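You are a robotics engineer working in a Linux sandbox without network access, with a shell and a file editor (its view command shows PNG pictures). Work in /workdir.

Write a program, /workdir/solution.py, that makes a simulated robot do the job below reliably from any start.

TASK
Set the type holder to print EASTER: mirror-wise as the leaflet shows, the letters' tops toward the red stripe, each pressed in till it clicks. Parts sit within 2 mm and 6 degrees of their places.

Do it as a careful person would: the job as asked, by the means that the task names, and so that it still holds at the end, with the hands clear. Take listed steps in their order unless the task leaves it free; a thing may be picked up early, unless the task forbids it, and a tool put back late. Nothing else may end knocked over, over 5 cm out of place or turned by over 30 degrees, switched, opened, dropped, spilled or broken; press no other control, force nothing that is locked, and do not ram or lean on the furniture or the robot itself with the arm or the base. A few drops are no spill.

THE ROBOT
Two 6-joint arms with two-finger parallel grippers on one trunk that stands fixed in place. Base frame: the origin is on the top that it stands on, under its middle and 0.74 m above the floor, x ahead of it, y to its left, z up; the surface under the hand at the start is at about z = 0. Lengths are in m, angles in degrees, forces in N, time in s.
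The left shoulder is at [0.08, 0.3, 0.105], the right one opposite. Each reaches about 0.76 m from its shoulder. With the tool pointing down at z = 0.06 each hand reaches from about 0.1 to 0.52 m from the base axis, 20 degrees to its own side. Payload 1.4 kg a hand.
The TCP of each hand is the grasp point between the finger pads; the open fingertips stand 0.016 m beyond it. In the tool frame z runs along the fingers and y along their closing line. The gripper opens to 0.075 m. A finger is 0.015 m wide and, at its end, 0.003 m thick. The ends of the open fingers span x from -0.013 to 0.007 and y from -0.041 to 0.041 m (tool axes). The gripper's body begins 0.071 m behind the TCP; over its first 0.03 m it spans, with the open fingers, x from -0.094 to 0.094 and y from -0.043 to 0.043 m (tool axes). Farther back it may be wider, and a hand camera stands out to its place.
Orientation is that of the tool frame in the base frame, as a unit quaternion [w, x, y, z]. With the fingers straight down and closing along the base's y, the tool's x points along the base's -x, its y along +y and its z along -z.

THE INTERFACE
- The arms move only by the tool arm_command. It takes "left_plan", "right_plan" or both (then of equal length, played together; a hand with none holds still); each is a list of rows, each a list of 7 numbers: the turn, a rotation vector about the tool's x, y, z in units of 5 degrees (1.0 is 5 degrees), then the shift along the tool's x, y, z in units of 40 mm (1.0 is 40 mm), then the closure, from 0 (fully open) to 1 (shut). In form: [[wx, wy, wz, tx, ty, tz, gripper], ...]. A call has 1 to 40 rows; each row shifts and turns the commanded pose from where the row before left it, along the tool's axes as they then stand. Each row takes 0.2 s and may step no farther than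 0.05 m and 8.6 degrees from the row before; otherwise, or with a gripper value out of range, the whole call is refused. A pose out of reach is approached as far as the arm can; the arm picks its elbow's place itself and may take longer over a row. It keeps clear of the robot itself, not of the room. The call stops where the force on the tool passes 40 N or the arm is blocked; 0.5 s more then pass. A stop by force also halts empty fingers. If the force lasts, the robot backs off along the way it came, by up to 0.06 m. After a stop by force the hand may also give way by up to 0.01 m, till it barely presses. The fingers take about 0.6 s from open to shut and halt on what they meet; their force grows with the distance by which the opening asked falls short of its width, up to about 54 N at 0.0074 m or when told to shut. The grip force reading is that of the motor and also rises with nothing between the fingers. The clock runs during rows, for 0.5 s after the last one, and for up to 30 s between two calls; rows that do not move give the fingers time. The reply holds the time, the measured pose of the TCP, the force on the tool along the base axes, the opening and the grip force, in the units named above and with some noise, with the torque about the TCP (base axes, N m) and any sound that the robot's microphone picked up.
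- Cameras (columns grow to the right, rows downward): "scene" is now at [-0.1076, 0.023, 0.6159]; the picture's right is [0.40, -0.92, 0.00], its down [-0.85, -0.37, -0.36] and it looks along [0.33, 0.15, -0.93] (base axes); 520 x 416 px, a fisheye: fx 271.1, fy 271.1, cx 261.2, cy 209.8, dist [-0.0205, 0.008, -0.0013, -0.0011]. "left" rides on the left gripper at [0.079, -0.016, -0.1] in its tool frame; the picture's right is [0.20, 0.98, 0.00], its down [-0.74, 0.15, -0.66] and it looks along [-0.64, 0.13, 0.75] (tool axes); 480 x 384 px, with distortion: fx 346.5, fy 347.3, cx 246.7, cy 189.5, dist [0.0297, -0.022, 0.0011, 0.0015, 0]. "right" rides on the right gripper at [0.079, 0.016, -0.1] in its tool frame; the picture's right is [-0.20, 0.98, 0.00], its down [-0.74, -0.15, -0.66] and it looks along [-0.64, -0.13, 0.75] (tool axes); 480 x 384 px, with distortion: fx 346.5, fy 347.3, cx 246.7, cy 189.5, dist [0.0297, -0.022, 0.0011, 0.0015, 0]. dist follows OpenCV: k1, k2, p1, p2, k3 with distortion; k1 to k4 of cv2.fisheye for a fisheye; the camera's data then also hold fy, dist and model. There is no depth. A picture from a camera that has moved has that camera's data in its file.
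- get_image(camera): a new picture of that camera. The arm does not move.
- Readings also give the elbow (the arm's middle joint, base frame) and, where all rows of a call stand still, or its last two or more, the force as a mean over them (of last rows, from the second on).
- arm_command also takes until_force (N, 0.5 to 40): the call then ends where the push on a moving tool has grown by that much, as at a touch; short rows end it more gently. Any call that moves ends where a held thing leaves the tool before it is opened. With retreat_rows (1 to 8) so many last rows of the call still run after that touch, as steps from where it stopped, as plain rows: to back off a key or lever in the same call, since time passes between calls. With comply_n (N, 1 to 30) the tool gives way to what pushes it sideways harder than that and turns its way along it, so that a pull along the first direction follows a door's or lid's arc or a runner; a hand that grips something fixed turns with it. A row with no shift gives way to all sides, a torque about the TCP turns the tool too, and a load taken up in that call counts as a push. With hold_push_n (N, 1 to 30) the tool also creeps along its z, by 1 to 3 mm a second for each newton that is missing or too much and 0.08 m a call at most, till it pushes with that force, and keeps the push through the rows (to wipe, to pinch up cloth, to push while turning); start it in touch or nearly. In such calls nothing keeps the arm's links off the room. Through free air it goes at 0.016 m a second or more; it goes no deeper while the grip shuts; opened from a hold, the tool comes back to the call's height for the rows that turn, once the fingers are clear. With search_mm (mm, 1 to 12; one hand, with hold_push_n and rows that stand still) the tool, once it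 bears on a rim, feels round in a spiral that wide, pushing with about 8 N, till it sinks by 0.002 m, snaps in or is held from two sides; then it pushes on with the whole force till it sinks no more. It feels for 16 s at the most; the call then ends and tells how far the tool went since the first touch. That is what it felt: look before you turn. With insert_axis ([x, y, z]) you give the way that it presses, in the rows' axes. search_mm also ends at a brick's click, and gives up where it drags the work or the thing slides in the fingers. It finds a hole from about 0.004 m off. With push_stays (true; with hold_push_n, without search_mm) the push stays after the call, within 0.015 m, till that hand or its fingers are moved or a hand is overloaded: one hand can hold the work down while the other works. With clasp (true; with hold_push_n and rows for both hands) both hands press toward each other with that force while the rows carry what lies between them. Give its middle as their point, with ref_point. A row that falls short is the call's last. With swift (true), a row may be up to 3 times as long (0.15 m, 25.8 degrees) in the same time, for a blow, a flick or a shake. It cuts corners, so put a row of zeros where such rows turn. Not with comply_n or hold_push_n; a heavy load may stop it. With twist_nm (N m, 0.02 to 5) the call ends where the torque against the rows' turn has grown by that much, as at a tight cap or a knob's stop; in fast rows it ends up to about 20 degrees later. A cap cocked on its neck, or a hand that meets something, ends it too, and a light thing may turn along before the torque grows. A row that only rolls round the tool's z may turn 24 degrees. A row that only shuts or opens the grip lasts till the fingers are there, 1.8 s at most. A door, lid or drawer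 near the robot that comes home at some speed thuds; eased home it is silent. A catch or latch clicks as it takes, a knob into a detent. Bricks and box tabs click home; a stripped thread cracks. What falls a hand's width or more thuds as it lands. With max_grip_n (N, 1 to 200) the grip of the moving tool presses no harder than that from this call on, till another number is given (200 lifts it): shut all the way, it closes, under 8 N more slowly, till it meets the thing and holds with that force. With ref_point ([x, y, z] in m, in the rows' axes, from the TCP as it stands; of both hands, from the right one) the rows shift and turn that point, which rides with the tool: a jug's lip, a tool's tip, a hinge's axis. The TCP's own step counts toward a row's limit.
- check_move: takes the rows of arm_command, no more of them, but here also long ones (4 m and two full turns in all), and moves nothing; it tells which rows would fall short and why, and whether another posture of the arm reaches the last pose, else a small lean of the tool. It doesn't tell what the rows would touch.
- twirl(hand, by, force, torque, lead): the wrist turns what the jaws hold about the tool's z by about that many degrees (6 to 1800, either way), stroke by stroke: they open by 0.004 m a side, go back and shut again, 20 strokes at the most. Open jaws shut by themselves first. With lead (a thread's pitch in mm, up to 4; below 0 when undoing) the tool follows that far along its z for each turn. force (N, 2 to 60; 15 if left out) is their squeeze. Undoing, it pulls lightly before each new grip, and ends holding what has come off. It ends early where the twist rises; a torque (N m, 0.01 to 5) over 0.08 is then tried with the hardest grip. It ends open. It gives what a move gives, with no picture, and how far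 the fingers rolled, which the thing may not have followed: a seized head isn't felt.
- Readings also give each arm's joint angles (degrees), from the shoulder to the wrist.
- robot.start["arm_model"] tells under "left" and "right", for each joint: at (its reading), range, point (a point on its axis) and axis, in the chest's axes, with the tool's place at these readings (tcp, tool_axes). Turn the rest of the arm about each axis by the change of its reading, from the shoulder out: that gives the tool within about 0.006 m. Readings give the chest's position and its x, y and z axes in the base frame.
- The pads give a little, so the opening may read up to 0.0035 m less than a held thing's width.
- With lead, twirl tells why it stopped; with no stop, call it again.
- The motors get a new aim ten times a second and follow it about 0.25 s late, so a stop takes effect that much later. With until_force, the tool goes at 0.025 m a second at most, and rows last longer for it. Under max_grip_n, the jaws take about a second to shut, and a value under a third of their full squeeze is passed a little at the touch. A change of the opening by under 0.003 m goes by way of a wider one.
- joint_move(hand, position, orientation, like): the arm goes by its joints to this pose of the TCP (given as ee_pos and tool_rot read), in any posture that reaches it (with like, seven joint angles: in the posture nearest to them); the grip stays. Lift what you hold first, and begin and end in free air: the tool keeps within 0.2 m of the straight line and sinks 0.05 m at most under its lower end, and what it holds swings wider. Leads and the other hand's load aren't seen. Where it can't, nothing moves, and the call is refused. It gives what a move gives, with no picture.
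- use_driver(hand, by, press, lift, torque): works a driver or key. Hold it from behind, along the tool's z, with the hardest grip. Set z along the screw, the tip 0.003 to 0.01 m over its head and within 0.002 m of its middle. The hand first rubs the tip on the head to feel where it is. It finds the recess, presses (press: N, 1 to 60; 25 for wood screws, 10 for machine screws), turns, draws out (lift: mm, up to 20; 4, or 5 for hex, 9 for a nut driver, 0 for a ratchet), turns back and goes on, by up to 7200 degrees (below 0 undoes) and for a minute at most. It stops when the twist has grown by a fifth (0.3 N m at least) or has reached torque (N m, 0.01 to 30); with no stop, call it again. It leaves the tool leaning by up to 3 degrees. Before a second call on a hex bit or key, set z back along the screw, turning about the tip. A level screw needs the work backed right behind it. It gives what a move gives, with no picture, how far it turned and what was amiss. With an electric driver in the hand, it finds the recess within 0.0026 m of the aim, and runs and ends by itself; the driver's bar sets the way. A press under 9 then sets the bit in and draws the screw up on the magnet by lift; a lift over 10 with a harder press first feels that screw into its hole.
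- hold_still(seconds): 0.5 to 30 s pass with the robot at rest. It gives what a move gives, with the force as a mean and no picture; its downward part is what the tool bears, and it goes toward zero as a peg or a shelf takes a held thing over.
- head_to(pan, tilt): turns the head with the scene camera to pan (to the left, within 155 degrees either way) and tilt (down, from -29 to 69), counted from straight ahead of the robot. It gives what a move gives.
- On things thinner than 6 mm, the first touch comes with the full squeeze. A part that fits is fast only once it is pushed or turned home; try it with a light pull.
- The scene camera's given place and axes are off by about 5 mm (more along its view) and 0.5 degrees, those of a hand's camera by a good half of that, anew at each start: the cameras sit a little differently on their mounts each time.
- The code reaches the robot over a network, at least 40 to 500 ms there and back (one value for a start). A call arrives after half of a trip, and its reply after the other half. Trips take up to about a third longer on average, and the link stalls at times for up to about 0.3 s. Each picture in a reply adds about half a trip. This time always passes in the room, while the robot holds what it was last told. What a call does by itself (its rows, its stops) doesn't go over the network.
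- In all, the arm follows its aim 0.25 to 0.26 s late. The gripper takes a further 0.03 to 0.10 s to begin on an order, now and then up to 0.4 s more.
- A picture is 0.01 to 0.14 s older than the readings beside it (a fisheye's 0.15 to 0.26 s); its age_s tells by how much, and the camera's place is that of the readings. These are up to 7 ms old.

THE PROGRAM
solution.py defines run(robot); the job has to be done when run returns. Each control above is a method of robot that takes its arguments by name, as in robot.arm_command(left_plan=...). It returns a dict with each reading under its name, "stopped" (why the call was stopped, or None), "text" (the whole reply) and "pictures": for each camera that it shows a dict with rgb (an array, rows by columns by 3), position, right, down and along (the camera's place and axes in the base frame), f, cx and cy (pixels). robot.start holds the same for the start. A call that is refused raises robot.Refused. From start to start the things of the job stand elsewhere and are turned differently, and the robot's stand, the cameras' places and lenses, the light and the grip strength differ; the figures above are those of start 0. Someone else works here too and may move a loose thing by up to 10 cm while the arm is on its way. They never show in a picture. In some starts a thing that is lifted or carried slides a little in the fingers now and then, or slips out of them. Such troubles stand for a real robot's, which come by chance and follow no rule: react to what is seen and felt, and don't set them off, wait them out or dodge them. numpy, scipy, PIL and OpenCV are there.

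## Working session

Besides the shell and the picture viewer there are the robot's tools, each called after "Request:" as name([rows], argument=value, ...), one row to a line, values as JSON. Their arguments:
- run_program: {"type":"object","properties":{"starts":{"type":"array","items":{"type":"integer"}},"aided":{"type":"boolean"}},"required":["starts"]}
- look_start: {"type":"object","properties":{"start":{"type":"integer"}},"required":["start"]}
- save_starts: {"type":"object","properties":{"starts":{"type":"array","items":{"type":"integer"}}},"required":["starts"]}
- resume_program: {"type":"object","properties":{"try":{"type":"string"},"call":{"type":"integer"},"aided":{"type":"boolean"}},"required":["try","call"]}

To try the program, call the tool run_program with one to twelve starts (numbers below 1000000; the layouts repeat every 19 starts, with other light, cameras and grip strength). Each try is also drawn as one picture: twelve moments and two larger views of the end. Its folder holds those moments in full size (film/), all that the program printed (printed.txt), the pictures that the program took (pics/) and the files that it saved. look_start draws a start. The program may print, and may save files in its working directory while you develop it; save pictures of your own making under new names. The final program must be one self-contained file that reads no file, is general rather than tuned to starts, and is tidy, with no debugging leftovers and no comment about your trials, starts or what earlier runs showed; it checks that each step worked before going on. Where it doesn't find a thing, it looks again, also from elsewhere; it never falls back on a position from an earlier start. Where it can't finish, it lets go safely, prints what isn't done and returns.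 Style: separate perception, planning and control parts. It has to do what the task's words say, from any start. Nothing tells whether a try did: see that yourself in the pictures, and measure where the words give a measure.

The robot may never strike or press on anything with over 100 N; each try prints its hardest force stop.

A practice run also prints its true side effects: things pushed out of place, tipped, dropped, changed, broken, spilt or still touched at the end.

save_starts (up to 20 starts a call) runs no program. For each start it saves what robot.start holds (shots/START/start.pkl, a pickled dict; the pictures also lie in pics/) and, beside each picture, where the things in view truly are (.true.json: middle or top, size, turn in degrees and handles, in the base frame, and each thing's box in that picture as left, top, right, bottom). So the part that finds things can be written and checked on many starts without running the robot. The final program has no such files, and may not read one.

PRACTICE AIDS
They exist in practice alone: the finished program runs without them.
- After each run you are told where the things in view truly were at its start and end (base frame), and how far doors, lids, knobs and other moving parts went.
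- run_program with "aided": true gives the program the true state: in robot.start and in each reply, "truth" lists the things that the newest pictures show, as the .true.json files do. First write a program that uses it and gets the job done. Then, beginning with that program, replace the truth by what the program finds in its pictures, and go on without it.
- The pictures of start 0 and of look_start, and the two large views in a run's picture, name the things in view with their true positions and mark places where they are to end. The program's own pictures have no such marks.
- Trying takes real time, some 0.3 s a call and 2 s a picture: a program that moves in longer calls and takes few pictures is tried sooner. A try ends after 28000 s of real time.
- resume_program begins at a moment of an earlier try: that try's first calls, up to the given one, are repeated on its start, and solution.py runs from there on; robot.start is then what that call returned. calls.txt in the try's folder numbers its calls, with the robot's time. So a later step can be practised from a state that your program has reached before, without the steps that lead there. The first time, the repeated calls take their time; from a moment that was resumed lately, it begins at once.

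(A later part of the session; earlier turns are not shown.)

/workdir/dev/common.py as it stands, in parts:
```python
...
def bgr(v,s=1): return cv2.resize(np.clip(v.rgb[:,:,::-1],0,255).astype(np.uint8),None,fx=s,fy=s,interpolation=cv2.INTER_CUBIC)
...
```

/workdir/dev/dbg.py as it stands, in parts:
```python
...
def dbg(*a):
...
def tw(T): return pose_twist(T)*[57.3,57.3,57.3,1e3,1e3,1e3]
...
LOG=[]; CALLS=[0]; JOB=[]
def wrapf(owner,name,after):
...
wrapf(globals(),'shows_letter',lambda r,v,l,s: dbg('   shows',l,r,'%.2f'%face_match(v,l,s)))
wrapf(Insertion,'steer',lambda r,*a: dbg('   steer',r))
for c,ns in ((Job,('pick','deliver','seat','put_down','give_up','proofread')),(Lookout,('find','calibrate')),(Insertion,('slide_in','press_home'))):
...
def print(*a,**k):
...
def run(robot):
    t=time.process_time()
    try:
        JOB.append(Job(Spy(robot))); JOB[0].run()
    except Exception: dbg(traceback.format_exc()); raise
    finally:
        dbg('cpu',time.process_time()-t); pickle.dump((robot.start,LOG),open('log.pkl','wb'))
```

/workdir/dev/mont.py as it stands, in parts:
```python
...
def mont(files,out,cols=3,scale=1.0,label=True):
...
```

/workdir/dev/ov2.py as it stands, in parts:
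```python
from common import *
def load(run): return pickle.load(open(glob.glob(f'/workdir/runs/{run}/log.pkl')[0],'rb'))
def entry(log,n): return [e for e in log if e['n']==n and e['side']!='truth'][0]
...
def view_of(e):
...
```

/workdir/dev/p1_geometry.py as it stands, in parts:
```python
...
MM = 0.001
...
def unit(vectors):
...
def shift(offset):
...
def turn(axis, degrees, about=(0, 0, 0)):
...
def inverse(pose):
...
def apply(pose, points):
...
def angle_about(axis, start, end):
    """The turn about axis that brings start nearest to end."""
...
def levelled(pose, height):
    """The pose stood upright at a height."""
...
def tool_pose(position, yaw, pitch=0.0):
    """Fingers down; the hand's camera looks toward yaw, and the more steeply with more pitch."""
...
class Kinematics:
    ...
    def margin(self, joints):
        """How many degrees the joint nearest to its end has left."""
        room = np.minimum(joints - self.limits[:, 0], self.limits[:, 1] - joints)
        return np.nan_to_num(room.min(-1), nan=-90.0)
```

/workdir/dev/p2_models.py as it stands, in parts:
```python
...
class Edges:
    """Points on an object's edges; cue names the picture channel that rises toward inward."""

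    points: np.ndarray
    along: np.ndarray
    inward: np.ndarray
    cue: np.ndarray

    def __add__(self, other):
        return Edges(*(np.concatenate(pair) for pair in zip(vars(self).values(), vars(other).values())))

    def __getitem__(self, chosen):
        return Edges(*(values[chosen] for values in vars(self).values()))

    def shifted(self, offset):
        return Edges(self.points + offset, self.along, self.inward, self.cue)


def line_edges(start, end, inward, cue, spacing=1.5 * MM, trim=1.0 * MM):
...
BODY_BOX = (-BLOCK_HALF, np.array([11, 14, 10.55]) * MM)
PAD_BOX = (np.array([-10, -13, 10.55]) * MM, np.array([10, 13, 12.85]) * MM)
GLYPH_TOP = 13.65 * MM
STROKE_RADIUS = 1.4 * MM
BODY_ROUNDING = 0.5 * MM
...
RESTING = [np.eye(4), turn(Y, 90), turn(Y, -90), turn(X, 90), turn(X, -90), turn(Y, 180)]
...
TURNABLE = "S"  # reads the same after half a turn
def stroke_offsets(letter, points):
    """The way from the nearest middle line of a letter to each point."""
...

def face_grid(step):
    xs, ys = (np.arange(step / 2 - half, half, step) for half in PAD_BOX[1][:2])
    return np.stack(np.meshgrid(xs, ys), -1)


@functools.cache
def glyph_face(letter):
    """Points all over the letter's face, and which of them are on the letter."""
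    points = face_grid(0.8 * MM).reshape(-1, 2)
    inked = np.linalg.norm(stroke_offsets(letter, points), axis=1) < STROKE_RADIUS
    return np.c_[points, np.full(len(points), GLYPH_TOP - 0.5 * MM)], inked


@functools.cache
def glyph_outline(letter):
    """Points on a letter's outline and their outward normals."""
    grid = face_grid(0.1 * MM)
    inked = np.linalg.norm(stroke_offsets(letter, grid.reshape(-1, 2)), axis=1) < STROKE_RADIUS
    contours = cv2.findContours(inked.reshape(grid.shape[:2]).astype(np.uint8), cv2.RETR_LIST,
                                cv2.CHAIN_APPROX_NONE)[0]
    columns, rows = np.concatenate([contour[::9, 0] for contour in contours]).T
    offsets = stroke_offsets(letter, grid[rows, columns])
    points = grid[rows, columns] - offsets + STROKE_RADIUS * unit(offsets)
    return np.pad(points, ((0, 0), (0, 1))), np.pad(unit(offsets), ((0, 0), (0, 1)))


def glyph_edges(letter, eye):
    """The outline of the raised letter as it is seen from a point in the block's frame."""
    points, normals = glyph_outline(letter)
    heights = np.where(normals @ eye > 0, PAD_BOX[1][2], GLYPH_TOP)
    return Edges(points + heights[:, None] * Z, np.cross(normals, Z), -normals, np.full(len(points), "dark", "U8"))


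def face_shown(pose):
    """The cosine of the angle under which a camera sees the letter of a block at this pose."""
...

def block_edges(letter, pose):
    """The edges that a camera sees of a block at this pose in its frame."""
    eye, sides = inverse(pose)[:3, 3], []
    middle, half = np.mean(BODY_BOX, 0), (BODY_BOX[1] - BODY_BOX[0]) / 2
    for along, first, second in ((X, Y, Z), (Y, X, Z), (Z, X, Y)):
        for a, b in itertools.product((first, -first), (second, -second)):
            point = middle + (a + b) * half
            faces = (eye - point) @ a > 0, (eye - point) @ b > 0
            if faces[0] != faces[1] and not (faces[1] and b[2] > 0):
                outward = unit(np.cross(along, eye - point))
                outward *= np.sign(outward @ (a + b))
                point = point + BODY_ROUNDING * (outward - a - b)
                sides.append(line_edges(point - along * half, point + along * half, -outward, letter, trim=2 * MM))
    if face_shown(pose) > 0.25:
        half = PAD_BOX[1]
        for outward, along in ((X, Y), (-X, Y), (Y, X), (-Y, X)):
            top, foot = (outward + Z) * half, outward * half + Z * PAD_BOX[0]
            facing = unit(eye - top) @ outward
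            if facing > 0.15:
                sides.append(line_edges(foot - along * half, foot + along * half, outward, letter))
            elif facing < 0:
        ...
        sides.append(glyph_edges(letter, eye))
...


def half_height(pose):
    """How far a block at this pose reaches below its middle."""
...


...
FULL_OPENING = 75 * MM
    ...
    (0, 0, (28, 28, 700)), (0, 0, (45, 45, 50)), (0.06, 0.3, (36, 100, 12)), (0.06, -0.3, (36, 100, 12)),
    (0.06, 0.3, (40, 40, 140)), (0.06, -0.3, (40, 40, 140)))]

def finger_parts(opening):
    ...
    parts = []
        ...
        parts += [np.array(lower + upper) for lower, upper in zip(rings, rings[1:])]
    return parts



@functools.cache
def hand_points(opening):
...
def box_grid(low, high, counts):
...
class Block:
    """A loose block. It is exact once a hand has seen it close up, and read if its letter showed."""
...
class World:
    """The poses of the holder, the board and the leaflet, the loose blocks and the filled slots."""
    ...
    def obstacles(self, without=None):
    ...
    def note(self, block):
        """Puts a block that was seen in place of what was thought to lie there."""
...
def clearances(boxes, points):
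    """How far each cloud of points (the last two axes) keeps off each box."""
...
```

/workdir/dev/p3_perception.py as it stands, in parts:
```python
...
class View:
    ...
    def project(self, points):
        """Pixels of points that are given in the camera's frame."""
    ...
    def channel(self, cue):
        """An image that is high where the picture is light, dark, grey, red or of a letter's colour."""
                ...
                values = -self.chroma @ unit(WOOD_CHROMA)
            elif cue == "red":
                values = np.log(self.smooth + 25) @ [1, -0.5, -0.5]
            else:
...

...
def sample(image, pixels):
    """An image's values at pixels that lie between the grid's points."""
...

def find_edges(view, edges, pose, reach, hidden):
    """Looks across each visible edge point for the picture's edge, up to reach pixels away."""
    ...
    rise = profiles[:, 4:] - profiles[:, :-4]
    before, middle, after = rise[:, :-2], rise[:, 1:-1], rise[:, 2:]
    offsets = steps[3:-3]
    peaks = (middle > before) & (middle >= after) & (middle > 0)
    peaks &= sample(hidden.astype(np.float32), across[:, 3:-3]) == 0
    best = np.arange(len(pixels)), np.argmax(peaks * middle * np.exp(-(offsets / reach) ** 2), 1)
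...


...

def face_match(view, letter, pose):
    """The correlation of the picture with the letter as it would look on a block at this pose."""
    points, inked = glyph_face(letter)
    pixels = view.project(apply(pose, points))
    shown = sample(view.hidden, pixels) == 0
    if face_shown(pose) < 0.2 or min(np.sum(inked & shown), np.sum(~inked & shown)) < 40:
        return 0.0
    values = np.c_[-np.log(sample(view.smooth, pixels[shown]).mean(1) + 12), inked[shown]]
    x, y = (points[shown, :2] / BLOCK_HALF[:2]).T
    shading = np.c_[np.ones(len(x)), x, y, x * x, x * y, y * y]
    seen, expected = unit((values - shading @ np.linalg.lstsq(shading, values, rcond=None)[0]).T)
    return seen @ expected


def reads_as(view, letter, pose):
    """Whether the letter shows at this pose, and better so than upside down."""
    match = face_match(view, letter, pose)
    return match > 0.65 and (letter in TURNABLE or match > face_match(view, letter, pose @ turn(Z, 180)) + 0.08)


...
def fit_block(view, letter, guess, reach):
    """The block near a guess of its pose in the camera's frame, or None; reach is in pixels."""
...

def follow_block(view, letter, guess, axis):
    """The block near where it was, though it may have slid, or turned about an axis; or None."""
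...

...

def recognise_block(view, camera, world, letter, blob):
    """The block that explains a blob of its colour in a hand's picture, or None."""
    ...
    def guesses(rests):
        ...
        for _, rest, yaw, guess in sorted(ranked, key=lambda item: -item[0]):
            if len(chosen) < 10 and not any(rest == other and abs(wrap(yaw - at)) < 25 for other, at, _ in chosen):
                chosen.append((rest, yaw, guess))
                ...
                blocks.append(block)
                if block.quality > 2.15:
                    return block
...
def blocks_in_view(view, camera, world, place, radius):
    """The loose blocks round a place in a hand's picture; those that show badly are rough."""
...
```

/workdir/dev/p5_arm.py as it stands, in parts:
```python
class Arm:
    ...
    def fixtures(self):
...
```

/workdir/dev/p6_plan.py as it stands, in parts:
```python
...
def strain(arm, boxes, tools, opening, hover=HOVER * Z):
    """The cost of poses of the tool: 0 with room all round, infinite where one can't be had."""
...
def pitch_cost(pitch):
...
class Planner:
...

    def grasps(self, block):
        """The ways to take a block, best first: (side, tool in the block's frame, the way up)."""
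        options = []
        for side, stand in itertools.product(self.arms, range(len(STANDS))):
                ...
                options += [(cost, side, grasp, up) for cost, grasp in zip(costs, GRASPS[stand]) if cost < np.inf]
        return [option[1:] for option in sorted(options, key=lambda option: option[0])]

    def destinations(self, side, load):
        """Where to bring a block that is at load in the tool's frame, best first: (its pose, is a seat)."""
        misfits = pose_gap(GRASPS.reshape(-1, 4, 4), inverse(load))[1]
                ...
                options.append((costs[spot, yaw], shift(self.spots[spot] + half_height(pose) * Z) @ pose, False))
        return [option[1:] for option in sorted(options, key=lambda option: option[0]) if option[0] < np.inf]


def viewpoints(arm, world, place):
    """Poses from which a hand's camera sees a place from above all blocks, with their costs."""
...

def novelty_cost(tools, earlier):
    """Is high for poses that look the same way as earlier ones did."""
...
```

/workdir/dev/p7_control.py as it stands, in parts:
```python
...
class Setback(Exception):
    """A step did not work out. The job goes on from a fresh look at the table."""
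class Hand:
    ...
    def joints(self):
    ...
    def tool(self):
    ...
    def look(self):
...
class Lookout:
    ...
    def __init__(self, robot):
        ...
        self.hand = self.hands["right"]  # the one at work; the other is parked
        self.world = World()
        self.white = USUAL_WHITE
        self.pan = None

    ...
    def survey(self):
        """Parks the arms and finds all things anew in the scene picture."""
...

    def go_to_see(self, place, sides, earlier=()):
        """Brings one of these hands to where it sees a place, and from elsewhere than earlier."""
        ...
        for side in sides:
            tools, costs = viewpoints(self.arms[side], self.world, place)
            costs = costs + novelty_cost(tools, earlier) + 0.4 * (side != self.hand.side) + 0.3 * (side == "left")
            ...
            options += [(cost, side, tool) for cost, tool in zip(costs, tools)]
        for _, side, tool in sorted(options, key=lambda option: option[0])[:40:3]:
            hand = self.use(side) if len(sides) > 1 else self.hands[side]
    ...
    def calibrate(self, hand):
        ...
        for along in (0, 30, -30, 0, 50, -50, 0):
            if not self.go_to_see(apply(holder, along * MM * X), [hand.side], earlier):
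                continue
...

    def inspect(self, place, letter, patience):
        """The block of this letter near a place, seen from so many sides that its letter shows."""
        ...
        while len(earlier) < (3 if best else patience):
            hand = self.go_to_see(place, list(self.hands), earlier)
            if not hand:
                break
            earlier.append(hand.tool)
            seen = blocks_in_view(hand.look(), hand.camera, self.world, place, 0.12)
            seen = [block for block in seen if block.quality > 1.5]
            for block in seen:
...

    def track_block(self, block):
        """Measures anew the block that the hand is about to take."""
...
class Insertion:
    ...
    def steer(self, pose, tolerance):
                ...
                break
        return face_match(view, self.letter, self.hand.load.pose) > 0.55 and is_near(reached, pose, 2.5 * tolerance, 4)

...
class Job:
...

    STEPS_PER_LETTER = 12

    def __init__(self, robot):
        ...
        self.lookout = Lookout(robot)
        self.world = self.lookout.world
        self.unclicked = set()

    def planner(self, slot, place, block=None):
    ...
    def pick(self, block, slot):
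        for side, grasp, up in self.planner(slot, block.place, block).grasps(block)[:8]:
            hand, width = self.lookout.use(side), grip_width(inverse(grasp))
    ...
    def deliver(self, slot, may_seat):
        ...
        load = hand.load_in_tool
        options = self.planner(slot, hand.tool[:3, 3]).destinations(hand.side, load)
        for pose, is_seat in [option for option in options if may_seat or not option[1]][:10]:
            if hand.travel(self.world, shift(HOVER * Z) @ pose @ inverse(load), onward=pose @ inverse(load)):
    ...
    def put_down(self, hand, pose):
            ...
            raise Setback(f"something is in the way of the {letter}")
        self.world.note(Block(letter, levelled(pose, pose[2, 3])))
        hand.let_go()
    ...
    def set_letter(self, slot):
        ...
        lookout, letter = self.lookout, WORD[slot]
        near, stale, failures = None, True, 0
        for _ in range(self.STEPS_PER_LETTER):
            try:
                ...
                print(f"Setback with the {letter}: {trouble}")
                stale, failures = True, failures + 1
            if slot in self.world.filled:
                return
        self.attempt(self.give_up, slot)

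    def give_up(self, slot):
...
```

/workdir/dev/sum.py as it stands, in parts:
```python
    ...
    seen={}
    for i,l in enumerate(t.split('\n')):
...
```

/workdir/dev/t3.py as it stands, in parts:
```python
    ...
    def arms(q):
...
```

```bash
cd /workdir; python3 - <<'E'
p='dev/sum.py'; s=open(p).read()
s=s[:s.index("    for i,l in enumerate")]+'''    seen={}
    for i,l in enumerate(t.split('\\n')):
        if l.startswith(('PRINT','Traceback','   check:')) and 'is set' not in l: seen.setdefault(l[:35] if 'check:' in l else l[:130],[]).append(i+1)
    for l,ns in seen.items(): print('    ',len(ns),'x',l,ns[:4])
'''
open(p,'w').write(s)
E
f=runs/013_start10/dbg.txt; sed -n '118,150p' $f | cut -c1-150; echo ....; sed -n '374,413p;488,493p' $f | grep -v "^    #" | cut -c1-150; echo ....17;  sed -n '152,173p' runs/013_start17/dbg.txt | grep -v "^    #"| cut -c1-150; echo ....7; sed -n '57,69p' runs/013_start7/dbg.txt | cut -c1-150
```

```text
  PICK A 1
    #90 142s r 32  (379,-197,70 y-90 p-1) F [-0.2, -0.3, 0.1] gap 42.1 
   travel right (379,-198,69 y-90 p-1) True [-0.6  0.2  0.1  1.3  0.1 -1.8]
   #91 follow A ('1.21', np.True_) [-1.2 -0.7  0.4 -2.4 -0.3 -0.1]
    #92 145s r 5 {'until_force': 12} (380,-202,38 y-89 p-1) F [0.6, -0.1, 0.8] gap 42.1 
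   #93 follow A ('1.20', np.True_) [ 0.2 -0.3 -0.3 -0.6  0.8 -0.3]
    #94 147s r 2  (380,-202,37 y-89 p0) F [-0.8, 0.3, 0.7] gap 27.3 
    #95 148s r 5  (378,-202,66 y-89 p0) F [-0.1, 0.3, -0.4] gap 27.3 
  DELIVER 1
   #96 follow A ('1.17', np.True_) [ 1.2  0.3 -0.3 -0.1 -0.3 -0.4]
    #98 157s r 32  (312,-218,84 y89 p0) F [1.0, -0.4, 0.0] gap 27.3 
   travel right (311,-215,82 y90 p0) True [ 0.5 -0.2  0.2  2.3 -1.3 -1.6]
  SEAT  1 
    #99 158s r 3 {'until_force': 12} (309,-215,84 y89 p-7) F [0.0, 0.9, -0.1] gap 27.3 
   #100 follow A None
PRINT Setback with the A: the A does not show well in the fingers
    #102 164s r 26  (215,-456,118 y-45 p0) F [0.0, -0.2, -1.0] gap 27.3 
   travel right (216,-456,120 y-45 p0) True [-0.3 -0.1 -0.4  0.  -1.1  2.4]
   #103 holder 0.81 409 True
  survey [ -91.2  311.7 -174.6] True True A(256,-523) S(382,-69) R(339,66) Y(385,-389) E(224,110) R(269,481) P(290,-325) T(137,-311)
  DELIVER 1
   #105 follow A ('1.19', np.True_) [ 0.2 -0.5  0.1  0.2  0.   0.2]
    #107 174s r 26  (314,-215,86 y89 p-1) F [-0.2, -0.7, 0.8] gap 27.3 
    #108 175s r 2  (311,-216,80 y89 p0) F [1.0, 0.4, 0.4] gap 27.3 
   travel right (311,-215,82 y89 p0) True [-0.5  0.2  0.1  0.8 -0.   2.4]
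  SEAT  1 
    #109 176s r 3 {'until_force': 12} (311,-216,85 y91 p-7) F [-0.6, 0.9, -0.4] gap 27.3 
   #110 follow A ('0.93', np.False_) [ 0.2 -0.3 -0.  -0.7  0.2 -1. ]
   #110 holder 0.80 226 True
   block [-6.7  7.4 -0.9 -2.3 -4.3 34.4] load [-0.7 -0.7 17.7] face 0.63
    #111 178s r 2 {'until_force': 12} (315,-218,85 y92 p-8) F [0.0, -0.1, 0.1] gap 27.3 
   #112 follow A None
PRINT Setback with the A: the A does not show well in the fingers
....
   travel right (148,-317,85 y-15 p0) True [-0.1  0.2  0.2 -2.4 -0.4  1.5]
   #282 seen
   check: right hand would fall short: row 4, 5, 6, 7, 8, 9, 10, 11, 12 (row 4: the arm would meet the robot's body; short by 0.002 m and 6.0 degrees;
   travel right (160,-292,85 y45 p15) False
   check: right hand would fall short: row 4, 5, 6, 7, 8 (row 4: the arm would meet the robot's body; short by 0.001 m and 5.0 degrees; no clear postu
   travel right (149,-311,85 y15 p0) False
   travel right (216,-456,120 y-45 p0) True [ 0.1 -0.1 -0.2 -0.9  1.5 -1.3]
  CALIBRATE 
   travel left (319,-167,85 y-105 p-30) True [-0.4  0.1 -0.2 -0.2  0.9 -2.2]
   #289 holder 0.88 247 True
   learn 0.63
   travel left (305,-196,85 y-30 p-30) True [ 0.6  0.1  0.3  0.4 -1.2  1.2]
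   #292 holder 0.78 281 True
   learn 0.80
   travel left (326,-115,85 y60 p15) True [-0.4 -0.4 -0.4 -0.4  1.9  3.8]
   #295 holder 0.94 276 True
   learn 0.75
   travel left (304,-168,85 y-15 p-30) True [-0.2  0.1 -0.3  0.2  1.1  1.3]
   #298 holder 0.82 388 True
   learn 0.69
   travel left (174,-228,85 y-120 p-30) True [-0.4  0.1  0.5 -0.8  0.  -4.8]
   #301 seen T+1.90[  -0.7    1.   141.2  134.3 -313.2   13.1]
   travel left (216,455,120 y45 p0) True [0.1 0.3 0.2 0.9 1.9 0.6]
   travel right (157,-294,85 y45 p15) True [-0.1 -0.4  0.2 -0.6 -0.8  0.1]
   #308 seen
  PICK T 3
   check: right hand would fall short: row 7, 8, 9 (row 7: the arm would meet the robot's body; short by 0.004 m and 1.0 degrees; no clear posture rea
   travel right (139,-306,59 y51 p31) False
PRINT Setback with the T: no hand can take the T
   travel right (139,-306,59 y51 p30) False
   travel right (140,-317,59 y-39 p29) True [-0.1  0.4  0.4 -0.7  1.   0.3]
   #375 follow T None
PRINT Setback with the T: the T is not where it was
....17
   #112 follow S ('1.00', False) [ 0.7  3.3 -0.2  0.3 -0.4 -1.1]
   #112 seen
  FIND S 
   travel right (193,30,85 y-30 p0) True [-0.   0.1 -0.1  1.3  1.5 -1.9]
   #119 seen S?1.81[ 13.8  90.6  -9.2 181.2  41.   19.7]
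   travel right (180,58,85 y105 p0) True [ 0.3 -0.3  0.1  0.8 -0.1 -2.1]
   #122 seen S?1.94[  9.6  87.9 -13.2 180.2  42.4  18.1] E+2.06[  14.8  -11.9 -115.6  100.5   61.    20.6]
   travel right (148,36,85 y-165 p15) True [-0.  -0.1 -0.2 -1.5 -0.7  0.4]
   #125 seen S?1.96[-11.3 -86.3 -12.3 178.   41.5  22. ] R+2.09[  0.4   0.6 119.6 115.9   9.   19. ] E+2.25[  14.8   -8.6 -115.8  100.1   61.6   18.4]
  PICK S 2
   travel right (169,44,66 y-15 p-42) True [ 0.1  0.3 -0.2  1.3 -1.  -0.2]
   #129 follow S None
PRINT Setback with the S: the S is not where it was
....7
   #47 follow E ('1.17', np.True_) [ 0.   0.1 -0.  -1.5 -0.5 -0.8]
    #48 95s l 2  (375,87,34 y29 p-15) F [-0.6, -1.0, -0.1] gap 26.9 
    #49 97s l 5  (375,87,62 y29 p-15) F [-0.7, 1.1, -1.2] gap 26.9 
  DELIVER 0
   #50 follow E ('1.24', np.True_) [ 0.5 -0.4  0.3  0.4  1.4  0.1]
    #52 104s l 24  (261,-129,80 y-91 p-15) F [0.6, -1.1, 0.0] gap 26.9 
   travel left (260,-129,80 y-91 p-15) True [-0.1  0.  -0.1 -0.6  0.3  0.4]
  SEAT  0 
    #53 105s l 3 {'until_force': 12} (259,-129,88 y-92 p-8) F [-0.5, 0.1, 0.3] gap 26.9 
   #54 follow E ('1.16', np.True_) [-0.2 -0.1 -0.5  0.2 -0.  -0.2]
   #54 holder 0.96 151 True
   block [ 7.4  5.8 -0.9 -0.8  0.3 38.7] load [ 0.2  0.3 15.1] face 0.79
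PRINT Setback with the E: a place is out of the left arm's reach
```

```bash
cd /workdir/dev; python3 ov2.py 013_start10:{100,112,375}:A 013_start17:{112,122,125,129}:S 013_start10:375:T 2>&1 | tail -9 | cut -c1-150; python3 - <<'E'
from ov2 import *
st,log=load('013_start10')
ims=[bgr(view_of(entry(log,n))) for n in (282,308,375)]
mont(ims,'/workdir/view/m2.png',3,0.9)
E
```

```text
013_start10:100:A (np.float64(0.85), np.False_, array([-0.15, -1.82,  0.44,  0.26,  0.06, -0.12]))
013_start10:112:A (np.float64(0.81), np.False_, array([ 0.39, -1.33, -0.23,  0.93,  0.05,  0.83]))
013_start10:375:A None
013_start17:112:S (np.float64(1.0), False, array([ 0.75,  3.28, -0.17,  0.29, -0.44, -1.13]))
013_start17:122:S (np.float64(1.0), False, array([ 0.45, -3.98, -2.75, -0.32,  0.26, -0.85]))
013_start17:125:S (np.float64(1.0), False, array([ 0.2 ,  0.06,  0.81, -2.42, -1.68,  1.52]))
013_start17:129:S None
013_start10:375:T None
```

View /workdir/view/m2.png

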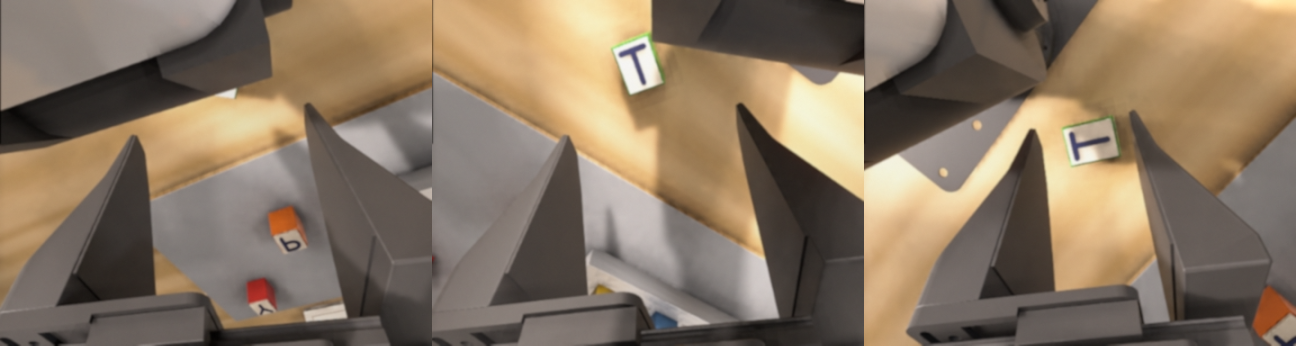

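View /workdir/view/m.png

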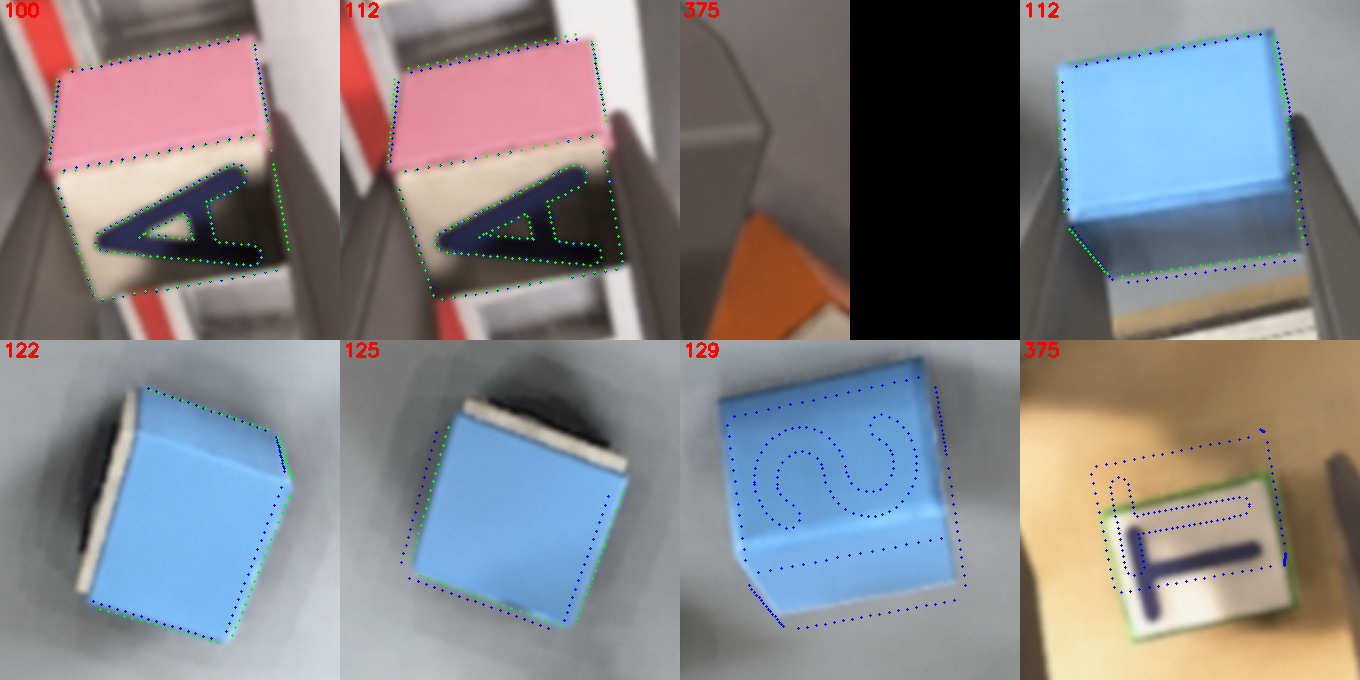

